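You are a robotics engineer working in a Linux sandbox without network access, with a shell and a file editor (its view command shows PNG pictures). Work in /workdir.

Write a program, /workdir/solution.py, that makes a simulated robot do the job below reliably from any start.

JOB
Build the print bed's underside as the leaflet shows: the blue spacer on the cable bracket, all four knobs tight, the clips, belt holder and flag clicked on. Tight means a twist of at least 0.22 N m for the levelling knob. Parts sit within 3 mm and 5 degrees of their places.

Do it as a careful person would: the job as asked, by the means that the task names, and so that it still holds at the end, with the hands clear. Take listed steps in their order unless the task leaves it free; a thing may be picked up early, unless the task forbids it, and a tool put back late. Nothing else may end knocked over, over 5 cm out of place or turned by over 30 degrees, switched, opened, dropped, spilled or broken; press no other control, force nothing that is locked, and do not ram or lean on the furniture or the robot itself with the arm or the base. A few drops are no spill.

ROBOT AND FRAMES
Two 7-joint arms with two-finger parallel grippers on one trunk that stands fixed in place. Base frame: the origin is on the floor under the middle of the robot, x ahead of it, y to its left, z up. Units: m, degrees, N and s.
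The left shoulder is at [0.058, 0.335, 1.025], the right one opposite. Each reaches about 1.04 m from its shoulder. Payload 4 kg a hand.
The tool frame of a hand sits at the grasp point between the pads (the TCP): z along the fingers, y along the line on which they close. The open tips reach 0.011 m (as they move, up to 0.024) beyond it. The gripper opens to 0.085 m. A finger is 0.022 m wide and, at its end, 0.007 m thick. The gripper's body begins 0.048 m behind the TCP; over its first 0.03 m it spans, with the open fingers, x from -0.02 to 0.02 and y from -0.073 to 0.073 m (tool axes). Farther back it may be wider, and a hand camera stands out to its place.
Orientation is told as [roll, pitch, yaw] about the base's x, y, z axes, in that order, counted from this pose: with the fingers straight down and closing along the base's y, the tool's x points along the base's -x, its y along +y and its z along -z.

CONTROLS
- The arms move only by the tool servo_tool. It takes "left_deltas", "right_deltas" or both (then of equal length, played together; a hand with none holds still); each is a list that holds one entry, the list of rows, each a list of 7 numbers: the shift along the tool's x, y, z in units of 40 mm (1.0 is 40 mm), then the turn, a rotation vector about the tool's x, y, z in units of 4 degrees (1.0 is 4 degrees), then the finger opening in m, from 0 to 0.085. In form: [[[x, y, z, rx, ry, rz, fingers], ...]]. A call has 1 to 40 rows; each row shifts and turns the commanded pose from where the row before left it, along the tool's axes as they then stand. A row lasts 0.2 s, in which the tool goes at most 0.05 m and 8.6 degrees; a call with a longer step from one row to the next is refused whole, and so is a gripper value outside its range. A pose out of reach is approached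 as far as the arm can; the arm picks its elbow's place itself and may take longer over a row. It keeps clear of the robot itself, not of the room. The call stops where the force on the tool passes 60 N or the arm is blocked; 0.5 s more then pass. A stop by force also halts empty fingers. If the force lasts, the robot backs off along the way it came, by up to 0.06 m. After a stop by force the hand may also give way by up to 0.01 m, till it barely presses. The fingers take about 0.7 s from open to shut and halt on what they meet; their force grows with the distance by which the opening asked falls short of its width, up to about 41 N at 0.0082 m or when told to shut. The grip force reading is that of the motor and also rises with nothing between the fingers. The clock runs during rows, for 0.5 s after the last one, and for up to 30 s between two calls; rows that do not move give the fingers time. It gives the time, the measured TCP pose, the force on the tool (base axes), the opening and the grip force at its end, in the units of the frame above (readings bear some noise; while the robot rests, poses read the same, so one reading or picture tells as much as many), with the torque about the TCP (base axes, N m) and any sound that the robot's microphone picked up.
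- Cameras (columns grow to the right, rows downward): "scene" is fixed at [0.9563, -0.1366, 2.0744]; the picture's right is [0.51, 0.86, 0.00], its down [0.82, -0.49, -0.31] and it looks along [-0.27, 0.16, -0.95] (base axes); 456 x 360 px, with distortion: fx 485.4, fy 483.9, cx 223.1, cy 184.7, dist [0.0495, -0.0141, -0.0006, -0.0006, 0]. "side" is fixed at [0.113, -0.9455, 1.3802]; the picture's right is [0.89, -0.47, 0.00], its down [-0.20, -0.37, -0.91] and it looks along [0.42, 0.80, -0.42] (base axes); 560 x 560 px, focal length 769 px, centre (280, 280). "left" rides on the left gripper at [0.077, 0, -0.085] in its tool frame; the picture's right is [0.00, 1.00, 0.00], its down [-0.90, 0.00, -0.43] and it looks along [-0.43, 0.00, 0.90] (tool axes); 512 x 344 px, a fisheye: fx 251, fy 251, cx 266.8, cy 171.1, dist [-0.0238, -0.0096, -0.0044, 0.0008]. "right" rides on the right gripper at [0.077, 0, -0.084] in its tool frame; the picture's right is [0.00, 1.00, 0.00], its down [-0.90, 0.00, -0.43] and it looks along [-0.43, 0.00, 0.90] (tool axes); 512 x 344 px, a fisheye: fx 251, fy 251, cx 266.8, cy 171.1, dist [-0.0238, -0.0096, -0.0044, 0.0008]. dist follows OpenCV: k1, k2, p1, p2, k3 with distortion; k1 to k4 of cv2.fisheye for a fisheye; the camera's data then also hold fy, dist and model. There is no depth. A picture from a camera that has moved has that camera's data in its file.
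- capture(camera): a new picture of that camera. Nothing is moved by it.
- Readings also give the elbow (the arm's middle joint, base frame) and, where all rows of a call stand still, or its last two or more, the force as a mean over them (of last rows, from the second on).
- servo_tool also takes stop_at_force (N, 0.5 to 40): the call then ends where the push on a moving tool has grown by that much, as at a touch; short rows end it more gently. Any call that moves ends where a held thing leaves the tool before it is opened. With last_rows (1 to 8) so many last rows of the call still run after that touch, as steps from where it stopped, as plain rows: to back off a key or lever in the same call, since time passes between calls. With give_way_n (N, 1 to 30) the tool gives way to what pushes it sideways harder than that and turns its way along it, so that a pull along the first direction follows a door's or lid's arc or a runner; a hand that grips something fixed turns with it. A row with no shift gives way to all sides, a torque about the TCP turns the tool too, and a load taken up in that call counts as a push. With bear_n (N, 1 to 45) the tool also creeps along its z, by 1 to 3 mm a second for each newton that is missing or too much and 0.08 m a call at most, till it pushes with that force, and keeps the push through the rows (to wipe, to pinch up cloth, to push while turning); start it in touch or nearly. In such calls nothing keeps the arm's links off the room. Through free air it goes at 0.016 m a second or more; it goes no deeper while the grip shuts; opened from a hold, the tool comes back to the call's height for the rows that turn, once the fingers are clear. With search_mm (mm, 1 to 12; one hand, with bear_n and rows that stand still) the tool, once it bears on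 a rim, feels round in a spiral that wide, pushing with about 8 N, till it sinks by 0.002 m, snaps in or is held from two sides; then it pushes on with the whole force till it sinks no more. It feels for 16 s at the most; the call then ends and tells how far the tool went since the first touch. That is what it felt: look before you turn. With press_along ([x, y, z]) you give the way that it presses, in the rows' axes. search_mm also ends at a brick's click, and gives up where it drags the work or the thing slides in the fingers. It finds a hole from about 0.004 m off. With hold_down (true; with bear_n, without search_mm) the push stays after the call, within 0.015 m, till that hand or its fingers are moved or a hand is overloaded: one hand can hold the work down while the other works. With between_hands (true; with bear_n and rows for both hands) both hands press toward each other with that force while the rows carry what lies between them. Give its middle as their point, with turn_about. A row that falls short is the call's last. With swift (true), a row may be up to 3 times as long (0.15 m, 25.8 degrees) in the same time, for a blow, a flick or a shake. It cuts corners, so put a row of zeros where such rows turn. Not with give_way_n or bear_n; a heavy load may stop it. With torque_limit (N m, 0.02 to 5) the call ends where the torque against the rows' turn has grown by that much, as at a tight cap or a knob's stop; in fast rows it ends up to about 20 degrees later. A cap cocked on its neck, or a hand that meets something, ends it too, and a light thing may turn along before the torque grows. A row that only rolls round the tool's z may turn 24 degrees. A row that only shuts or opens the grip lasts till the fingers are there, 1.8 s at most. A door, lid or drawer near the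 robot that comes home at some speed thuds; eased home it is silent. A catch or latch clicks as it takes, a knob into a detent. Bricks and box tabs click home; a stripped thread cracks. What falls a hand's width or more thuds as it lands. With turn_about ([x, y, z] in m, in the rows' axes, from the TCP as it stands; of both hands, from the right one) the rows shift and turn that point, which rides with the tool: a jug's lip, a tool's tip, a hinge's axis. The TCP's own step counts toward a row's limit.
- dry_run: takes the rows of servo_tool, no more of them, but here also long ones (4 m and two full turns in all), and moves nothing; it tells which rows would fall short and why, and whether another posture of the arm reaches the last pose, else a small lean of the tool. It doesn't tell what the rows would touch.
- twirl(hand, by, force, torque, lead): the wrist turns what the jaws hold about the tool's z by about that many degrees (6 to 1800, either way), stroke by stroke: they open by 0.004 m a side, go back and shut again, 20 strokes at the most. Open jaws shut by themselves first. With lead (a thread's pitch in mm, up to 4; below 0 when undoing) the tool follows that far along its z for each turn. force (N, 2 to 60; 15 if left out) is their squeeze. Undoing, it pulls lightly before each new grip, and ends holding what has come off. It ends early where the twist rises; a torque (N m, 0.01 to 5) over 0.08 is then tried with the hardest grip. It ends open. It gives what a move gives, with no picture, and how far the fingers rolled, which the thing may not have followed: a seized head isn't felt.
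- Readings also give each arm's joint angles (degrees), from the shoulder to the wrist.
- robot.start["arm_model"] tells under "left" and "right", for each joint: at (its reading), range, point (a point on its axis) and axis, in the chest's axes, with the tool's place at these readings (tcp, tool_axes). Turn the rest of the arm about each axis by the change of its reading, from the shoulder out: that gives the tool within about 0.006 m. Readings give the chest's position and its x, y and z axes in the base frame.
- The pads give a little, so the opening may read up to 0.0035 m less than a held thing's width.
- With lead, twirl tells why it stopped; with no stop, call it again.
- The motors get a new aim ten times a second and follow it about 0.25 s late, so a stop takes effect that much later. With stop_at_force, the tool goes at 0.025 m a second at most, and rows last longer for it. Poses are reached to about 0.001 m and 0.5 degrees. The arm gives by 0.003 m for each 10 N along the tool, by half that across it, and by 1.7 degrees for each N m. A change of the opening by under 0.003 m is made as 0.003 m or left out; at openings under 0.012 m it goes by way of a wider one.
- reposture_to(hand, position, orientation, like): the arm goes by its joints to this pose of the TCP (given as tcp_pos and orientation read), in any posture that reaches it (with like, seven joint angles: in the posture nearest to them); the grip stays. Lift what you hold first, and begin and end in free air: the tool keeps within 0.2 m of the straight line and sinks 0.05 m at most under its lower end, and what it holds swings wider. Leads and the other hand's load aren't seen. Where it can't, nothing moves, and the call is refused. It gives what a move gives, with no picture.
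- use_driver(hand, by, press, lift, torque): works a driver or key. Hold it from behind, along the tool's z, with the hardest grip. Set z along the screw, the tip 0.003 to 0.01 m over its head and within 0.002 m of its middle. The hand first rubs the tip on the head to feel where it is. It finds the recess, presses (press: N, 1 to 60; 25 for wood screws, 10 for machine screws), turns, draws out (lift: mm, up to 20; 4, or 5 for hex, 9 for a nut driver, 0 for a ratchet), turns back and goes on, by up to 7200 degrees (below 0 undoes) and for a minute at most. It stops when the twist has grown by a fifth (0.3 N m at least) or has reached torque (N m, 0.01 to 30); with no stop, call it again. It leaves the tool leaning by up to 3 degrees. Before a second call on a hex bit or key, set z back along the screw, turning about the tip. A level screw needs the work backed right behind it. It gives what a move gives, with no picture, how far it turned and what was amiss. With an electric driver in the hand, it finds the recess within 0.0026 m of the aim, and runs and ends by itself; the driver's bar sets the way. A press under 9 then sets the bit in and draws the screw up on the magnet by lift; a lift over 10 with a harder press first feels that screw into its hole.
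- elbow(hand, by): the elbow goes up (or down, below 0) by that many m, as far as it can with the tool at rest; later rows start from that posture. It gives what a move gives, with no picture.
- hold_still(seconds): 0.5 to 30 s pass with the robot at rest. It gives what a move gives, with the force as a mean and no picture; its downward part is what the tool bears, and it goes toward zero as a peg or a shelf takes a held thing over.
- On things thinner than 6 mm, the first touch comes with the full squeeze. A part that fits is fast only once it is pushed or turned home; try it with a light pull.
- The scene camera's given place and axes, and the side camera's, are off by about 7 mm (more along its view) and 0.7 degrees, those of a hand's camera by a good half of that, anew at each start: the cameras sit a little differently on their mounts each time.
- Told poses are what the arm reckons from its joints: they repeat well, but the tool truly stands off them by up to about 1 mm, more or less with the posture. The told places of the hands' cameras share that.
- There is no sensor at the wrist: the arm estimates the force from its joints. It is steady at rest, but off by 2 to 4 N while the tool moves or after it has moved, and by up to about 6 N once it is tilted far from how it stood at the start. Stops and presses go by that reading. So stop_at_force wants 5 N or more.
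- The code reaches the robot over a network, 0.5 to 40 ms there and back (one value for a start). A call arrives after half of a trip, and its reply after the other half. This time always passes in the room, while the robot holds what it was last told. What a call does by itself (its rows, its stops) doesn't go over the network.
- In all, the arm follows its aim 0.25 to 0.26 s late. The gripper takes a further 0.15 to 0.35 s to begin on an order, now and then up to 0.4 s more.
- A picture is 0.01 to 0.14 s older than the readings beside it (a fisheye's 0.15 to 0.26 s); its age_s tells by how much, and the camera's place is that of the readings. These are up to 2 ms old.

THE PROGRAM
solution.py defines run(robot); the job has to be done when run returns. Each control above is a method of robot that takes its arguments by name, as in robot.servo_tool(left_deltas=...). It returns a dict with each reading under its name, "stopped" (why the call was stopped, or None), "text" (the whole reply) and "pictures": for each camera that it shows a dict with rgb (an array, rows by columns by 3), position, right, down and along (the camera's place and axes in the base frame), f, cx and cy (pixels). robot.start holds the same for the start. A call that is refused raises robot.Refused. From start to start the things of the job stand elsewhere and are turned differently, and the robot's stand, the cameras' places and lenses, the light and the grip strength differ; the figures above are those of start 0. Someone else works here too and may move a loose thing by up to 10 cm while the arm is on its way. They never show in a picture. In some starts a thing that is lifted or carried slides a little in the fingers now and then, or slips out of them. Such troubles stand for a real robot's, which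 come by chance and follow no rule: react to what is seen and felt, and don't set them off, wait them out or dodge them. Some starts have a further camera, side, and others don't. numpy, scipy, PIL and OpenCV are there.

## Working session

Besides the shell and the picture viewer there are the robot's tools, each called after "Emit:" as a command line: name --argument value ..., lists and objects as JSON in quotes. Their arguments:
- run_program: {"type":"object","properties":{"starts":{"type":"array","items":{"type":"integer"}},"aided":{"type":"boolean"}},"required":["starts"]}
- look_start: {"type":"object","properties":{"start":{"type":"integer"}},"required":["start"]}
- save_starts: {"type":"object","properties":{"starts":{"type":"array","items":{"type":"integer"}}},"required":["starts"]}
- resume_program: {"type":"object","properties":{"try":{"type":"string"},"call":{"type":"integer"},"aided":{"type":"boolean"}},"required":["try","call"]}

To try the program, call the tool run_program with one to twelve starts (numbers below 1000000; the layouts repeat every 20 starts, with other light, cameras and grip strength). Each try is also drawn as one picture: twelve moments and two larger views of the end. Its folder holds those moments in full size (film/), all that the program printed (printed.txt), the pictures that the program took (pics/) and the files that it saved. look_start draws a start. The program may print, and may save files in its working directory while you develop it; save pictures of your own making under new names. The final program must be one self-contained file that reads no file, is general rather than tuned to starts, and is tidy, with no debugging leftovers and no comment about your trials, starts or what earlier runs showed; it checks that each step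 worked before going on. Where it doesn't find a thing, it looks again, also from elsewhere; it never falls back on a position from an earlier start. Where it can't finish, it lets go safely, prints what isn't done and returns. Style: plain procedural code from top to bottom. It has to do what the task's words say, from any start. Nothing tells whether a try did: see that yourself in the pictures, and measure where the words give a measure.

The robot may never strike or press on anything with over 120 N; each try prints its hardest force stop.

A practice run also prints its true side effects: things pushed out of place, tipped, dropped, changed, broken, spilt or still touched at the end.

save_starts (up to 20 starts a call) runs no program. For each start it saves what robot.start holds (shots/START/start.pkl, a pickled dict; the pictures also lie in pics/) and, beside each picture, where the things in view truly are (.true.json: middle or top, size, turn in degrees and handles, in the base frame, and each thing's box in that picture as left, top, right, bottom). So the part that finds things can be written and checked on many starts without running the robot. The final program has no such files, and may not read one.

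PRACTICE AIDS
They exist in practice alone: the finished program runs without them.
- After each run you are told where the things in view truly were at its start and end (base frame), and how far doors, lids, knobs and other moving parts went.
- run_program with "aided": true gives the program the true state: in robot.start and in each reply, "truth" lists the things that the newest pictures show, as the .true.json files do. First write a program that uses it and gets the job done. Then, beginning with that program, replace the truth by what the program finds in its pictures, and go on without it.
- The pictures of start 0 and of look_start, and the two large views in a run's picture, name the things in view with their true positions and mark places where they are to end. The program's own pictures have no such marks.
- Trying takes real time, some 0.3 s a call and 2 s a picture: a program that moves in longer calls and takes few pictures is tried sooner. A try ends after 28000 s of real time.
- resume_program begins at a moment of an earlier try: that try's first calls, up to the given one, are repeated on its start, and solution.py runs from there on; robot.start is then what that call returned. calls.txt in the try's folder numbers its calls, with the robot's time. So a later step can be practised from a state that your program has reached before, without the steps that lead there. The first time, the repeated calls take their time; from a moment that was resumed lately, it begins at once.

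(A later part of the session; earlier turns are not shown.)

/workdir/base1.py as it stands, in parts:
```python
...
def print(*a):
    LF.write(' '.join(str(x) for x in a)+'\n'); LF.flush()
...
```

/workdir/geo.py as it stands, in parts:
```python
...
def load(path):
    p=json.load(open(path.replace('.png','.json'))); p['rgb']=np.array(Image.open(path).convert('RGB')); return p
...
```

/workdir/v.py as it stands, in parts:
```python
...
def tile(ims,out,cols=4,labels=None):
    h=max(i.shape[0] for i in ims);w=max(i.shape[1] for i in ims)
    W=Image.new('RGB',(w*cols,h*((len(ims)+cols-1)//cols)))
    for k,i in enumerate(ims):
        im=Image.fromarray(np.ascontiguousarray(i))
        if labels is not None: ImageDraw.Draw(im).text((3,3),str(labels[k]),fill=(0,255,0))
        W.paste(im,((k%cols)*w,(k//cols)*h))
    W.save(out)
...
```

```bash
cd /workdir && ls && ls src runs && cat src/a_head.py src/b_models.py
```

```text
ba.json
ba.py
base0.py
base1.py
exp1.py
fit0.py
geo.py
kin.py
pics
runs
sheet.py
shots
solution.py
src
start0
tmp
v.py
runs:
002_start0
003_start0
004_start1
005_start1
006_start14
006_start19
006_start3
006_start8

src:
a_head.py
b_models.py
d_motion.py
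z_dev.py
"""Builds the underside of a print bed from its kit, in the order of the leaflet.

Every part is found in the hand cameras' pictures by its colour and then placed exactly by fitting the edges
of a model of it. The parts' sizes are in mm; everything else is in m, degrees and N, in the base frame.
"""
import cv2
import numpy as np
from scipy.spatial.transform import Rotation

UP = np.array([0.0, 0.0, 1.0])
FINGERS_DOWN = np.diag([-1.0, 1.0, -1.0])
HANDS = ("left", "right")


class GiveUp(Exception):
    """A step can't be finished."""


# ---------------------------------------------------------------- poses

def turn(x=0.0, y=0.0, z=0.0):
    return Rotation.from_euler("xyz", [x, y, z], degrees=True).as_matrix()


def spin(vector):
    return Rotation.from_rotvec(vector, degrees=True).as_matrix()


def spin_of(axes):
    return Rotation.from_matrix(axes).as_rotvec(degrees=True)


def frame(origin=(0, 0, 0), axes=np.eye(3)):
    pose = np.eye(4)
    pose[:3, :3], pose[:3, 3] = axes, origin
    return pose


def inverse(pose):
    return np.linalg.inv(pose)


def apply(pose, points):
    return np.asarray(points) @ pose[:3, :3].T + pose[:3, 3]


def shifted(pose, by):
    return frame(by) @ pose


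def length(vectors):
    return np.linalg.norm(vectors, axis=-1)


def wrap(angle, period=360):
    return (angle + period / 2) % period - period / 2


def yaw_of(axes):
    return np.degrees(np.arctan2(axes[1, 0] - axes[0, 1], axes[0, 0] + axes[1, 1]))


def tilt_of(axes):
    return np.degrees(np.arccos(np.clip(axes[2, 2], -1, 1)))


# ---------------------------------------------------------------- models of the parts

def prism(outline, low, high, curved=False, pose=np.eye(4)):
    """A convex solid, or a flat mark where low equals high. Each edge names its two corners and two faces."""
    outline = np.array(outline, float)
    n = len(outline)
    corners = np.vstack([np.c_[outline, np.full(n, low)], np.c_[outline, np.full(n, high)]])
    sides = np.roll(outline, -1, 0) - outline
    normals = np.vstack([np.c_[sides[:, 1], -sides[:, 0], np.zeros(n)] / length(sides)[:, None], -UP, UP])
    corners, normals = apply(pose, corners) / 1000, normals @ pose[:3, :3].T
    edges = [(n + i, n + (i + 1) % n, n + 1 if low == high else i, n + 1, False) for i in range(n)]
    if low != high:
        edges += [(i, (i + 1) % n, i, n, False) for i in range(n)]
        edges += [(i, n + i, (i - 1) % n, i, curved) for i in range(n)]
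    return {"corners": corners, "normals": normals, "edges": edges, "mark": low == high,
            "offsets": (normals * corners[[*range(n), 0, n]]).sum(1)}


def box(xs, ys, low, high):
    (x0, x1), (y0, y1) = sorted(xs), sorted(ys)
    return prism([(x0, y0), (x1, y0), (x1, y1), (x0, y1)], low, high)


def block(half_x, half_y, low, high, x=0, y=0):
    return box((x - half_x, x + half_x), (y - half_y, y + half_y), low, high)


def disc(radius, low, high, x=0, y=0, pose=np.eye(4)):
    angles = np.radians(np.arange(0, 360, 12 if radius > 12 else 15 if radius > 4 else 30))
    return prism(np.c_[x + radius * np.cos(angles), y + radius * np.sin(angles)], low, high, True, pose)


def make_model(solids):
    """Points along all edges that lie on the outside, with their directions and the normals beside them."""
    rows = []
    for solid in solids:
        for i, j, a, b, curved in solid["edges"]:
            start, span = solid["corners"][i], solid["corners"][j] - solid["corners"][i]
            count = int(np.clip(round(length(span) / 0.0012), 1, 50))
            points = start + np.outer((np.arange(count) + 0.5) / count, span)
            for other in solids:
                if other is not solid and not other["mark"] and not solid["mark"]:
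                    points = points[(points @ other["normals"].T - other["offsets"]).max(1) > 5e-5]
            rows += [[*p, *span / length(span), *solid["normals"][a], *solid["normals"][b], curved] for p in points]
    rows = np.array(rows)
    return {"points": rows[:, :3], "along": rows[:, 3:6], "face_a": rows[:, 6:9], "face_b": rows[:, 9:12],
            "curved": rows[:, 12] > 0, "solids": [s for s in solids if not s["mark"]]}


BOTH = (-1, 1)
SCREWS = [(75, 75), (75, -75), (-75, 75), (-75, -75)]       # the first stands beside the terminal block
SEATS = [(26, 37.1), (-26, 37.1), (0, -37.1)]
FLAG_TAB = (-39.1, -24.1)
BED_TOP, SCREW_TOP, PLATE_TOP, CARRIAGE_TOP = 4.0, 32.0, 8.0, 4.0


def carriage_solids():
    solids = [block(48.3, 56.3, 0, 4), block(10, 3.3, 4, 12.2), block(3.4, 5.8, 4, 12, *FLAG_TAB)]
    tip = [(106.1 + 9 * np.cos(a), 9 * np.sin(a)) for a in np.radians(np.linspace(-90, 90, 9))]
    for x, y in SCREWS:
        arm = frame(axes=turn(z=np.degrees(np.arctan2(y, x))))
        solids += [prism([(55, -9), *tip, (55, 9)], 0, 4, True, arm), disc(2.8, 4, 4, x, y)]
    for x, y in SEATS:
        solids.append(block(18, 13, 4, 5.5, x, y))
        for side in BOTH:
            solids += [block(1.7, 8.8, 5.5, 9.5, x + side * 16.3, y), block(9.5, 1.65, 5.5, 11.5, x, y + side * 11.35)]
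            solids += [block(1.5, 1.65, 4, 11.5, x + end * 8, y + side * 14.65) for end in BOTH]
    return solids


def tip_reach(gap):
    """How far the finger tips lie beyond the TCP at this opening."""
    return np.sqrt(0.05715 ** 2 - (gap / 2 - 0.0055) ** 2) - 0.03295


def gripper_solids(gap):
    """A generous hull of what the gripper hides."""
    half, tip = gap * 500, tip_reach(gap) * 1000
    solids = [block(40, 70, -120, -46)]
    for side in BOTH:
        solids += [box((-11.8, 11.8), (side * (half + 0.1), side * (half + 8)), tip - 40, tip + 0.8),
                   box((-12, 12), (side * (half + 6), side * (half + 15)), tip - 40, tip - 4),
                   box((-20, 20), (side * min(half, 12), side * (half + 45)), tip - 75, tip - 33)]
    return solids


SOLIDS = {
    "bed": [block(87.6, 87.6, 4.1, 4.1), block(9, 14.3, 4.1, 4.1), box((9, 84.8), (-5.5, 5.5), 4.1, 4.1),
            box((72, 87), (26, 52), 4.1, 15)] + [disc(2.2, 4.1, SCREW_TOP, x, y) for x, y in SCREWS],
    "cable bracket": [box((-10, 42), (-10, 10), 4, 7.7), box((16.2, 42), (-10, 10), 0, 4), disc(2.6, 7.7, 7.7)]
                     + [box((20.4, 42), (5 * side, 10 * side), 7.7, 17.6) for side in BOTH],
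    "blue spacer": [disc(7.9, 0, 13.8), disc(2.7, 13.8, 13.8)],
    "red spacer": [disc(7.9, 0, 18), disc(2.7, 18, 18)],
    "carriage": carriage_solids(),
    "knob": [disc(17.5, 6.2, 16), disc(3, 16, 16)],
    "bearing": [disc(9.45, -14.4, 14.4, pose=frame((0, 0, 9.5), turn(y=90)))]
               + [disc(7.5, 14.4, 14.4, pose=frame((0, 0, 9.5), turn(y=90 * side))) for side in BOTH],
    "clip": [block(5.95, 16.5, 22, 25.4)] + [block(5.95, 1.5, 0, 22, 0, 15 * side) for side in BOTH],
    "flag": [block(7.4, 9.9, 0, 14), block(1.4, 9.9, 14, 26)],
    "belt holder": [block(14.9, 7.9, 0, 12.4)] + [block(14.9, 3.3, 12.4, 20.1, 0, 4.6 * side) for side in BOTH],
}
MODELS = {kind: make_model(solids) for kind, solids in SOLIDS.items()}
```

```bash
cd /workdir && cat src/d_motion.py src/z_dev.py exp1.py && cat fit0.py && cat geo.py v.py
```

```text
# ---------------------------------------------------------------- moving the arms

SIDE = {"left": 1, "right": -1}
WRIST_TO_TCP = 0.3095
ARM_REACH = 0.726
TWIST_RANGE = (18, 295)     # of a hand's camera, away from pointing at its shoulder, within the last joint's range
CAMERA_PLACE, CAMERA_VIEW = np.array([0.077, 0, -0.085]), np.array([-0.43, 0, 0.903])


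def call(job, control, **arguments):
    reply = getattr(job["robot"], control)(**arguments)
    job["now"] = {**job["now"], **reply}
    dev_call(job, control, arguments, reply)  #DEV
    return reply


def tool_pose(job, hand):
    return frame(job["now"][hand + "_tcp_pos"], turn(*job["now"][hand + "_orientation"]) @ FINGERS_DOWN)


def hand_axes(yaw, pitch=0.0, roll=0.0):
    return turn(roll, pitch, yaw) @ FINGERS_DOWN


def stretch(job, hand, pose):
    return length(apply(pose, -WRIST_TO_TCP * UP) - job["shoulder"][hand])


def bearing_to(job, hand, pose):
    x, y, _ = apply(pose, -WRIST_TO_TCP * UP) - job["shoulder"][hand]
    return np.degrees(np.arctan2(y, x))


def twist(job, hand, pose):
    return SIDE[hand] * (yaw_of(pose[:3, :3] @ FINGERS_DOWN) - bearing_to(job, hand, pose)) % 360


def reachable(job, hand, pose):
    return stretch(job, hand, pose) <= ARM_REACH and TWIST_RANGE[0] <= twist(job, hand, pose) <= TWIST_RANGE[1]


def leaned(job, hand, pose, pivot, limit=ARM_REACH):
    """The pose, leaned about the pivot toward the shoulder as far as the arm's reach needs it."""
    axis = np.cross(pivot - job["shoulder"][hand], UP)
    for angle in np.arange(0, 45, 0.5):
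        leaning = frame(pivot, spin(axis / length(axis) * angle)) @ frame(-pivot) @ pose
        if stretch(job, hand, leaning) <= limit:
            break
    return leaning


def way_to(job, hand, goal, step):
    """Poses on a straight line to the goal. The hand turns the way round that its last joint allows."""
    start = job["aim"][hand]
    rough = 160 - job["now"][hand + "_joint angles"][6] * 1.0
    twists = [rough + wrap(twist(job, hand, start) - rough), twist(job, hand, goal)]
    yaws = [bearing_to(job, hand, pose) + SIDE[hand] * t for pose, t in zip((start, goal), twists)]
    if length(spin_of(start[:3, :3].T @ goal[:3, :3])) < 5:
        yaws[1] = yaws[0] + wrap(yaws[1] - yaws[0])
    leans = [spin_of(pose[:3, :3] @ hand_axes(yaw).T) for pose, yaw in zip((start, goal), yaws)]
    swing = abs(yaws[1] - yaws[0]) + length(leans[1] - leans[0])
    count = int(np.ceil(max(length(goal[:3, 3] - start[:3, 3]) / step, swing / 7.5, 1)))
    limit = max(ARM_REACH, stretch(job, hand, start), stretch(job, hand, goal)) + 0.001
    poses = []
    for share in np.arange(1, count + 1) / count:
        place = start[:3, 3] + share * (goal[:3, 3] - start[:3, 3])
        axes = spin(leans[0] + share * (leans[1] - leans[0])) @ hand_axes(yaws[0] + share * (yaws[1] - yaws[0]))
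        poses.append(leaned(job, hand, frame(place, axes), place, limit))
    return poses


def play(job, hand, poses, **options):
    """Runs the hand through these poses. Returns why it was stopped, or None."""
    rows, last = [], job["aim"][hand]
    for pose in poses:
        change = inverse(last) @ pose
        turning = spin_of(change[:3, :3])
        count = int(max(length(change[:3, 3]) / 0.049, length(turning) / 8.5)) + 1
        for k in range(count):
            shift = spin(turning * k / count).T @ change[:3, 3] / count
            rows.append([*map(float, shift / 0.04), *map(float, turning / count / 4), job["opening"][hand]])
        last = pose
    for first in range(0, len(rows), 40):
        reply = call(job, "servo_tool", **{hand + "_deltas": [rows[first:first + 40]]}, **options)
        if reply["stopped"]:
            break
    reached = tool_pose(job, hand)
    miss = inverse(last) @ reached
    if reply["stopped"] or "bear_n" in options or length(miss[:3, 3]) > 0.003 or length(spin_of(miss[:3, :3])) > 1.5:
        last = reached
    job["aim"][hand] = last
    return reply["stopped"]


def move(job, hand, goal, step=0.035, rest=0, **options):
    return play(job, hand, way_to(job, hand, goal, step) + [goal] * rest, **options)


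def view_pose(job, hand, target, distance, yaw, pitch=0.0):
    """The pose from which the hand's camera looks at the target."""
    axes = hand_axes(yaw, pitch)
    return leaned(job, hand, frame(target - axes @ (CAMERA_VIEW * distance + CAMERA_PLACE), axes), target, 0.72)


def ready_pose(job, hand):
    """Drawn back from the table, with all of it in the camera's view."""
    return frame(job["shoulder"][hand] + [0.42, -0.06 * SIDE[hand], 0.0], hand_axes(15 * SIDE[hand], -15))


import pickle
LF = open('log.txt', 'w')
DEV = {'n': 0, 'shots': []}


def log(*a):
    LF.write(' '.join(str(x) for x in a) + '\n'); LF.flush()


def mm(v):
    return np.round(np.array(v) * 1000, 1).tolist()


def pstr(P):
    return f"{mm(P[:3,3])} rpy {np.round(Rotation.from_matrix(P[:3,:3]).as_euler('xyz',degrees=True),1).tolist()}"


def dev_call(job, control, a, r):
    DEV['n'] += 1
    if control in ('capture',):
        return
    hs = [h for h in HANDS if h + '_deltas' in a or a.get('hand') == h] or ['left']
    S = job['now']
    extra = {k: v for k, v in r.items() if k not in ('text', 'pictures', 'truth', 'stopped', 'time_s', 'chest position', 'chest axes') and not k.startswith(('left_', 'right_', 'stopped')) and 'allow a turn' not in k}
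    opts = {k: v for k, v in a.items() if not k.endswith('_deltas') and k not in ('hand', 'press_along')}
    for h in hs:
        log(f"  [{DEV['n']}] t{S['time_s']} {h[0]}", '' if control == 'servo_tool' else control, len(a[h + '_deltas'][0]) if h + '_deltas' in a else '', opts or '', mm(S[h + '_tcp_pos']), S[h + '_orientation'], 'F', S[h + '_contact_force'], 'Tz', S[h + '_torque'][2], 'g', round(S[h + '_finger_gap'] * 1000, 1), S[h + '_finger_force'], 'q7', round(S[h + '_joint angles'][6]), 'STOP ' + r['stopped'][:90] if r['stopped'] else '', extra or '')


def dev_shot(shot):
    shot['n'] = DEV['n']
    with open('shots.pkl', 'ab') as f:
        pickle.dump({k: v for k, v in shot.items() if k not in ('tone', 'cache')}, f)


def dev_truth(job, *names):
    r = call(job, 'capture', camera='scene')
    log('    truth', [(t['name'], t['centre'], t['yaw'], t['tilt']) for t in r.get('truth', []) if any(n in t['name'] for n in names)])
def snap(job,hand):
    p=dict(call(job,'capture',camera=hand)['pictures'][hand]); p.update(hand=hand,tool=tool_pose(job,hand),gap=job['now'][hand+'_finger_gap']); dev_shot(p)
def run(robot):
    job={'robot':robot,'now':robot.start,'opening':{h:.085 for h in HANDS}}
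    job['shoulder']={h:np.array(robot.start['arm_model'][h]['point'][1])+robot.start['chest position'] for h in HANDS}
    job['aim']={h:tool_pose(job,h) for h in HANDS}
    for h in HANDS: move(job,h,ready_pose(job,h),rest=3)
    for h in HANDS: snap(job,h)
    bed=np.array([.69,.075,.749])
    for h in HANDS:
        s=SIDE[h]
        az=np.degrees(np.arctan2(*(bed-job['shoulder'][h])[1::-1]))
        for tw,pit,d in [(30,-10,.26),(110,15,.24),(190,25,.24)]:
            move(job,h,view_pose(job,h,bed,d,az+s*tw,pit),rest=3); snap(job,h)
        for off in (.24,):
            t=bed+[0,s*off,0]
            move(job,h,view_pose(job,h,t,.3,s*180,20),rest=3); snap(job,h)
            move(job,h,view_pose(job,h,t,.3,s*15,0),rest=3); snap(job,h)
        move(job,h,ready_pose(job,h))
import numpy as np, cv2, pickle
from scipy.spatial.transform import Rotation as Rot
from scipy.optimize import least_squares
from geo import project, ray, axes
R0=np.diag([-1.,1,-1])
def T(p=(0,0,0),R=None):
    M=np.eye(4); M[:3,3]=p
    if R is not None: M[:3,:3]=R
    return M
def rot(x=0,y=0,z=0): return Rot.from_euler('xyz',[x,y,z],degrees=True).as_matrix()
def app(M,P): return P@M[:3,:3].T+M[:3,3]
def prism(o,z0,z1,smooth=False,M=None,mark=False):
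    o=np.array(o,float); n=len(o)
    V=np.vstack([np.c_[o,np.full(n,z0)],np.c_[o,np.full(n,z1)]])
    e=np.roll(o,-1,0)-o; N=np.vstack([np.c_[e[:,1],-e[:,0],np.zeros(n)]/np.linalg.norm(e,axis=1)[:,None],[0,0,-1],[0,0,1]])
    if M is not None: V=app(M,V); N=N@M[:3,:3].T
    V=V/1000
    d=np.einsum('ij,ij->i',N,V[list(range(n))+[0,n]])
    E=[(n+i,n+(i+1)%n,n+1 if mark else i,n+1,0) for i in range(n)]
    if not mark: E+=[(i,(i+1)%n,i,n,0) for i in range(n)]+[(i,n+i,i-1 if i else n-1,i,smooth) for i in range(n)]
    return dict(V=V,N=N,d=d,E=E,mark=mark)
def rect(x0,x1,y0,y1): return [(x0,y0),(x1,y0),(x1,y1),(x0,y1)]
def box(x0,x1,y0,y1,z0,z1,**k): return prism(rect(min(x0,x1),max(x0,x1),min(y0,y1),max(y0,y1)),z0,z1,**k)
def circ(r,x=0,y=0,n=24): a=np.arange(n)*2*np.pi/n; return np.c_[x+r*np.cos(a),y+r*np.sin(a)]
def cyl(r,z0,z1,x=0,y=0,n=24,**k): return prism(circ(r,x,y,n),z0,z1,smooth=True,**k)
def ring(r,z,x=0,y=0,**k): return prism(circ(r,x,y,12),z,z,mark=True,**k)
def model(solids,step=.0012):
    S=[];off=0
    for k,s in enumerate(solids):
        for i,j,a,b,sm in s['E']:
            n=max(1,min(30,int(round(np.linalg.norm(s['V'][i]-s['V'][j])/step))))
            for t in (np.arange(n)+.5)/n: S.append((i+off,j+off,t,k,sm,*s['N'][a],*s['N'][b]))
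        off+=len(s['V'])
    S=np.array(S); V=np.vstack([s['V'] for s in solids]); I,J=S[:,0].astype(int),S[:,1].astype(int)
    X=V[I]+(V[J]-V[I])*S[:,2:3]; keep=np.ones(len(X),bool)
    mk=np.array([s['mark'] for s in solids])[S[:,3].astype(int)]
    for k,s in enumerate(solids):
        if not s['mark']: keep&=~(((X@s['N'].T-s['d']).max(1)<5e-5)&(S[:,3]!=k)&~mk)
    D=V[J]-V[I]; D/=np.linalg.norm(D,axis=1)[:,None]
    return dict(X=X[keep],D=D[keep],A=S[keep,5:8],B=S[keep,8:11],smooth=S[keep,4]>0,I=I[keep],J=J[keep],t=S[keep,2:3],solids=[s for s in solids if not s['mark']])
def hidden(X,c,solids):
    out=np.zeros(len(X),bool); d=c-X
    for s in solids:
        num=s['d']-1e-4-X@s['N'].T; den=d@s['N'].T
        t=num/np.where(abs(den)<1e-12,1e-12,den)
        out|=np.maximum(np.where(den<0,t,-np.inf).max(1),0)<np.minimum(np.where(den>=0,t,np.inf).min(1),1)
    return out
def fingers(gap):
    g=gap*500; z=24-13*(gap/.085)**2.6; out=[]
    for s in(-1,1):
        out+=[box(-12,12,s*(g-.5),s*(g+8),z-40,z+1),box(-12,12,s*(g+6),s*(g+15),z-40,z-5),box(-20,20,s*(g-1 if g<20 else 12),s*(g+45),z-75,z-33)]
    return out+[box(-40,40,-70,70,-120,-46)]
def visible(m,M,p,others=()):
    c=np.array(p['position']); cl=app(np.linalg.inv(M),c); X=m['X']; v=cl-X; v/=np.linalg.norm(v,axis=1)[:,None]
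    a=(v*m['A']).sum(1); b=(v*m['B']).sum(1)
    ok=np.where(m['smooth'],(a>0)!=(b>0),(a>0)|(b>0))
    idx=np.nonzero(ok)[0]; idx=idx[~hidden(X[idx],cl,m['solids'])]
    for sol,Mo in others:
        Mi=np.linalg.inv(Mo); idx=idx[~hidden(app(Mi@M,X[idx]),app(Mi,c),sol)]
    W=app(M,X[idx]); uv=project(p,W); h,w=p['rgb'].shape[:2]
    ok=(uv[:,0]>8)&(uv[:,0]<w-9)&(uv[:,1]>8)&(uv[:,1]<h-9)&(np.hypot(uv[:,0]-p['cx'],uv[:,1]-p['cy'])<235)
    return idx[ok]
def match(m,M,p,idx,k):
    if 'lin' not in p: p['lin']=(p['rgb'].astype(np.float32)/255+.04)**.7
    W=app(M,m['X'][idx]); uv=project(p,W); t=project(p,W+m['D'][idx]@M[:3,:3].T*1e-4)-uv
    ln=np.linalg.norm(t,axis=1)+1e-9; t/=ln[:,None]; n=np.c_[-t[:,1],t[:,0]]
    s=np.arange(-k-1,k+1.01,.25); prof=0
    for o in(-1,0,1):
        q=(uv[:,None]+o*t[:,None]+s[None,:,None]*n[:,None]).astype(np.float32)
        prof=prof+cv2.remap(p['lin'],q[...,0],q[...,1],cv2.INTER_CUBIC)/3
    g=np.linalg.norm(prof[:,6:]-prof[:,:-6],axis=2); s=s[3:-3]
    peak=(g[:,1:-1]>=g[:,:-2])&(g[:,1:-1]>g[:,2:])
    sc=np.where(peak,np.sqrt(g[:,1:-1])*np.exp(-.5*(s[1:-1]/(.7*k))**2),0); j=sc.argmax(1)+1; r=np.arange(len(j))
    a,b,c=g[r,j-1],g[r,j],g[r,j+1]; off=s[j]+.25*.5*(a-c)/np.minimum(a-2*b+c,-1e-9)
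    w=np.clip((b-.025)/.08,0,1)*(sc.max(1)>0)
    off=np.where(w>0,off,0)
    return uv+off[:,None]*n,n,w,off
def tool(p): return T(p['tcp'],rot(*p['ori'])@R0)
def camT(p): return T(p['position'],axes(p).T)
def withT(p,M):
    q=dict(p); q['position']=M[:3,3]; q['right'],q['down'],q['along']=M[:3,:3].T; return q
def dT(v): return T(np.array(v[:3])/1000,Rot.from_rotvec(np.radians(v[3:6])).as_matrix())
def overlay(p,items,P,half,size=440,g=.7):
    from v import zoom,gamma
    q=zoom(p,P,half,size); im=gamma(q['rgb'],g).copy()
    for m,M in items:
        idx=visible(m,M,p,[(fingers(p['gap']),tool(p))])
        for u in project(q,app(M,m['X'][idx])):
            if abs(u).max()<5000: cv2.circle(im,(int(u[0]*16),int(u[1]*16)),14,(0,255,0),-1,cv2.LINE_AA,4)
    return im
import numpy as np, cv2, json, pickle
from PIL import Image
def axes(p): return np.array([p['right'],p['down'],p['along']],float)
def project(p,P):
    P=np.asarray(P,float); q=(P-np.array(p['position']))@axes(p).T
    x,y,z=q[...,0],q[...,1],q[...,2]; fy=p.get('fy',p['f'])
    if p.get('model')=='fisheye':
        r=np.hypot(x,y)+1e-12; t=np.arctan2(r,z); k=p['dist']
        td=t*(1+k[0]*t**2+k[1]*t**4+k[2]*t**6+k[3]*t**8)
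        a,b=x/r*td,y/r*td
    else:
        a,b=x/z,y/z
        if 'dist' in p:
            k=p['dist']; r2=a*a+b*b; s=1+k[0]*r2+k[1]*r2**2+k[4]*r2**3
            a,b=a*s+2*k[2]*a*b+k[3]*(r2+2*a*a), b*s+k[2]*(r2+2*b*b)+2*k[3]*a*b
    return np.stack([p['cx']+p['f']*a,p['cy']+fy*b],-1)
def ray(p,uv):
    uv=np.asarray(uv,float); fy=p.get('fy',p['f'])
    a,b=(uv[...,0]-p['cx'])/p['f'],(uv[...,1]-p['cy'])/fy
    if p.get('model')=='fisheye':
        td=np.hypot(a,b)+1e-12; t=td.copy(); k=p['dist']
        for _ in range(20): t=td/(1+k[0]*t**2+k[1]*t**4+k[2]*t**6+k[3]*t**8)
        d=np.stack([a/td*np.sin(t),b/td*np.sin(t),np.cos(t)],-1)
    else:
        x,y=a,b
        if 'dist' in p:
            k=p['dist']
            for _ in range(20):
                r2=x*x+y*y; s=1+k[0]*r2+k[1]*r2**2+k[4]*r2**3
                x,y=(a-2*k[2]*x*y-k[3]*(r2+2*x*x))/s,(b-k[2]*(r2+2*y*y)-2*k[3]*x*y)/s
        d=np.stack([x,y,np.ones_like(x)],-1); d/=np.linalg.norm(d,axis=-1,keepdims=True)
    return d@axes(p)
def onz(p,uv,z):
    d=ray(p,uv); o=np.array(p['position']); return o+d*((z-o[2])/d[...,2])[...,None]
def tri(obs):
    A=np.zeros((3,3));b=np.zeros(3)
    for p,uv in obs:
        d=ray(p,uv);M=np.eye(3)-np.outer(d,d);A+=M;b+=M@np.array(p['position'])
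    return np.linalg.solve(A,b)
def load(path):
    p=json.load(open(path.replace('.png','.json'))); p['rgb']=np.array(Image.open(path).convert('RGB')); return p
def ortho(p,c,z,half,res):
    n=int(round(2*half/res)); g=(np.arange(n)-(n-1)/2)*res
    X,Y=np.meshgrid(c[0]-g,c[1]-g,indexing='ij')
    uv=project(p,np.stack([X,Y,np.full_like(X,z)],-1)).astype(np.float32)
    return cv2.remap(p['rgb'],uv[...,0],uv[...,1],cv2.INTER_CUBIC)
import pickle,numpy as np,cv2
from geo import *
from PIL import Image,ImageDraw
def zoom(p,P,half=.035,size=420):
    """virtual upright pinhole view centred on P"""
    o=np.array(p['position']); a=np.array(P)-o; d=np.linalg.norm(a); a/=d
    r=-np.array(p['right']); r=r-a*(r@a); r/=np.linalg.norm(r); dn=np.cross(a,r)
    f=size/2/(half/d); g=(np.arange(size)-(size-1)/2)/f
    U,V=np.meshgrid(g,g); uv=project(p,o+a+U[...,None]*r+V[...,None]*dn).astype(np.float32)
    q={'position':o,'right':r,'down':dn,'along':a,'f':f,'cx':(size-1)/2,'cy':(size-1)/2,'n':p.get('n')}
    q['rgb']=cv2.remap(p['rgb'],uv[...,0],uv[...,1],cv2.INTER_CUBIC); return q
def tile(ims,out,cols=4,labels=None):
    h=max(i.shape[0] for i in ims);w=max(i.shape[1] for i in ims)
    W=Image.new('RGB',(w*cols,h*((len(ims)+cols-1)//cols)))
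    for k,i in enumerate(ims):
        im=Image.fromarray(np.ascontiguousarray(i))
        if labels is not None: ImageDraw.Draw(im).text((3,3),str(labels[k]),fill=(0,255,0))
        W.paste(im,((k%cols)*w,(k//cols)*h))
    W.save(out)
def gamma(i,g=.7): return (255*(i/255.)**g).astype(np.uint8)
```

```bash
cd /workdir && cat runs/006_start14/log.txt | cut -c1-200 | head -30; cat > ld.py <<'EOF'
import pickle
def shots(path):
    out=[]
    with open(path,'rb') as f:
        while True:
            try: out.append(pickle.load(f))
            except EOFError: return out
EOF
python -c "
from ld import *; from v import *
S=shots('runs/006_start14/shots.pkl'); print({k:(v if k!='rgb' else 0) for k,v in S[0].items()})
tile([s['rgb'][::-1,::-1] for s in S],'tmp/a.png',3,list(range(12)))
"
```

```text
  [1] t1.9 l  7  [477.7, 275.2, 1025.4] [-0.1, -14.9, 15.0] F [0.5, -1.6, -0.6] Tz 0.12 g 85.3 0.0 q7 136  
  [2] t10.5 r  40  [448.4, -322.7, 1029.4] [10.6, -6.8, -73.1] F [-1.3, -0.7, 0.9] Tz 0.11 g 85.3 0.1 q7 97  
  [3] t13.2 r  11  [475.4, -274.1, 1024.1] [-0.1, -15.0, -15.0] F [-1.8, -0.4, 0.2] Tz 0.13 g 85.3 0.0 q7 139  
  [6] t16.1 l  12  [630.7, 67.1, 891.2] [0.0, -10.0, 7.5] F [1.0, 0.1, 0.5] Tz -0.14 g 85.3 0.0 q7 121  
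  [8] t20.1 l  17  [691.0, 83.3, 883.6] [0.1, 15.1, 87.8] F [0.2, 0.3, -0.5] Tz -0.01 g 85.3 0.1 q7 68  
  [10] t24.2 l  18  [659.3, 81.7, 880.6] [0.1, 25.1, 167.9] F [1.9, 0.7, -0.9] Tz -0.13 g 85.3 0.0 q7 -19  
  [12] t26.7 l  10  [675.0, 315.3, 941.9] [0.1, 20.1, -179.8] F [2.1, 0.7, -0.8] Tz -0.23 g 85.3 0.1 q7 -4  
  [14] t32.9 l  28  [640.0, 301.0, 935.3] [0.1, -0.1, 15.1] F [0.8, 0.5, 0.1] Tz -0.16 g 85.3 0.1 q7 142  
  [16] t34.7 l  6  [477.2, 274.3, 1025.2] [0.1, -15.1, 15.3] F [1.1, -0.9, -0.2] Tz 0.04 g 85.3 0.2 q7 134  
  [17] t38.2 r  15  [628.1, 72.7, 889.9] [0.2, -10.0, 2.8] F [-1.2, -0.8, -0.3] Tz -0.02 g 85.3 0.0 q7 130  
  [19] t42.2 r  17  [683.4, 63.3, 882.4] [3.3, 16.3, -76.2] F [-1.0, 0.3, -0.2] Tz 0.01 g 85.3 0.0 q7 71  
  [21] t46.1 r  17  [659.0, 63.9, 879.9] [0.0, 25.1, -156.9] F [-1.9, 0.0, 0.0] Tz 0.06 g 85.3 0.1 q7 -21  
  [23] t48.6 r  10  [673.4, -163.8, 941.2] [0.1, 20.2, -179.7] F [-1.7, 0.5, -1.0] Tz -0.15 g 85.3 0.1 q7 -22  
  [25] t54.7 r  28  [637.7, -150.3, 935.1] [-0.1, 0.3, -15.2] F [-1.4, -0.3, -0.8] Tz 0.03 g 85.3 0.1 q7 130  
  [27] t56.8 r  7  [474.6, -272.8, 1025.1] [0.1, -14.8, -15.0] F [-2.0, -0.8, 0.2] Tz 0.01 g 85.3 0.2 q7 135  
{'position': array([0.3848, 0.2512, 1.0871]), 'right': array([-2.586e-01,  9.660e-01, -6.000e-04]), 'down': array([0.736 , 0.1974, 0.6476]), 'along': array([ 0.6257,  0.1671, -0.762 ]), 'f': 251.0, 'cx': 266.8, 'cy': 171.1, 'fy': 251.0, 'dist': array([-0.0238, -0.0096, -0.0044,  0.0008]), 'model': 'fisheye', 'age_s': 0.21, 'rgb': 0, 'hand': 'left', 'tool': array([[-0.93387968, -0.25838801,  0.247193  ,  0.478     ],
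       [-0.25023231,  0.96603975,  0.06442827,  0.2751    ],
       [-0.25544576, -0.00168742, -0.96682192,  1.0252    ],
       [ 0.        ,  0.        ,  0.        ,  1.        ]]), 'gap': 0.0853, 'n': 4}
```

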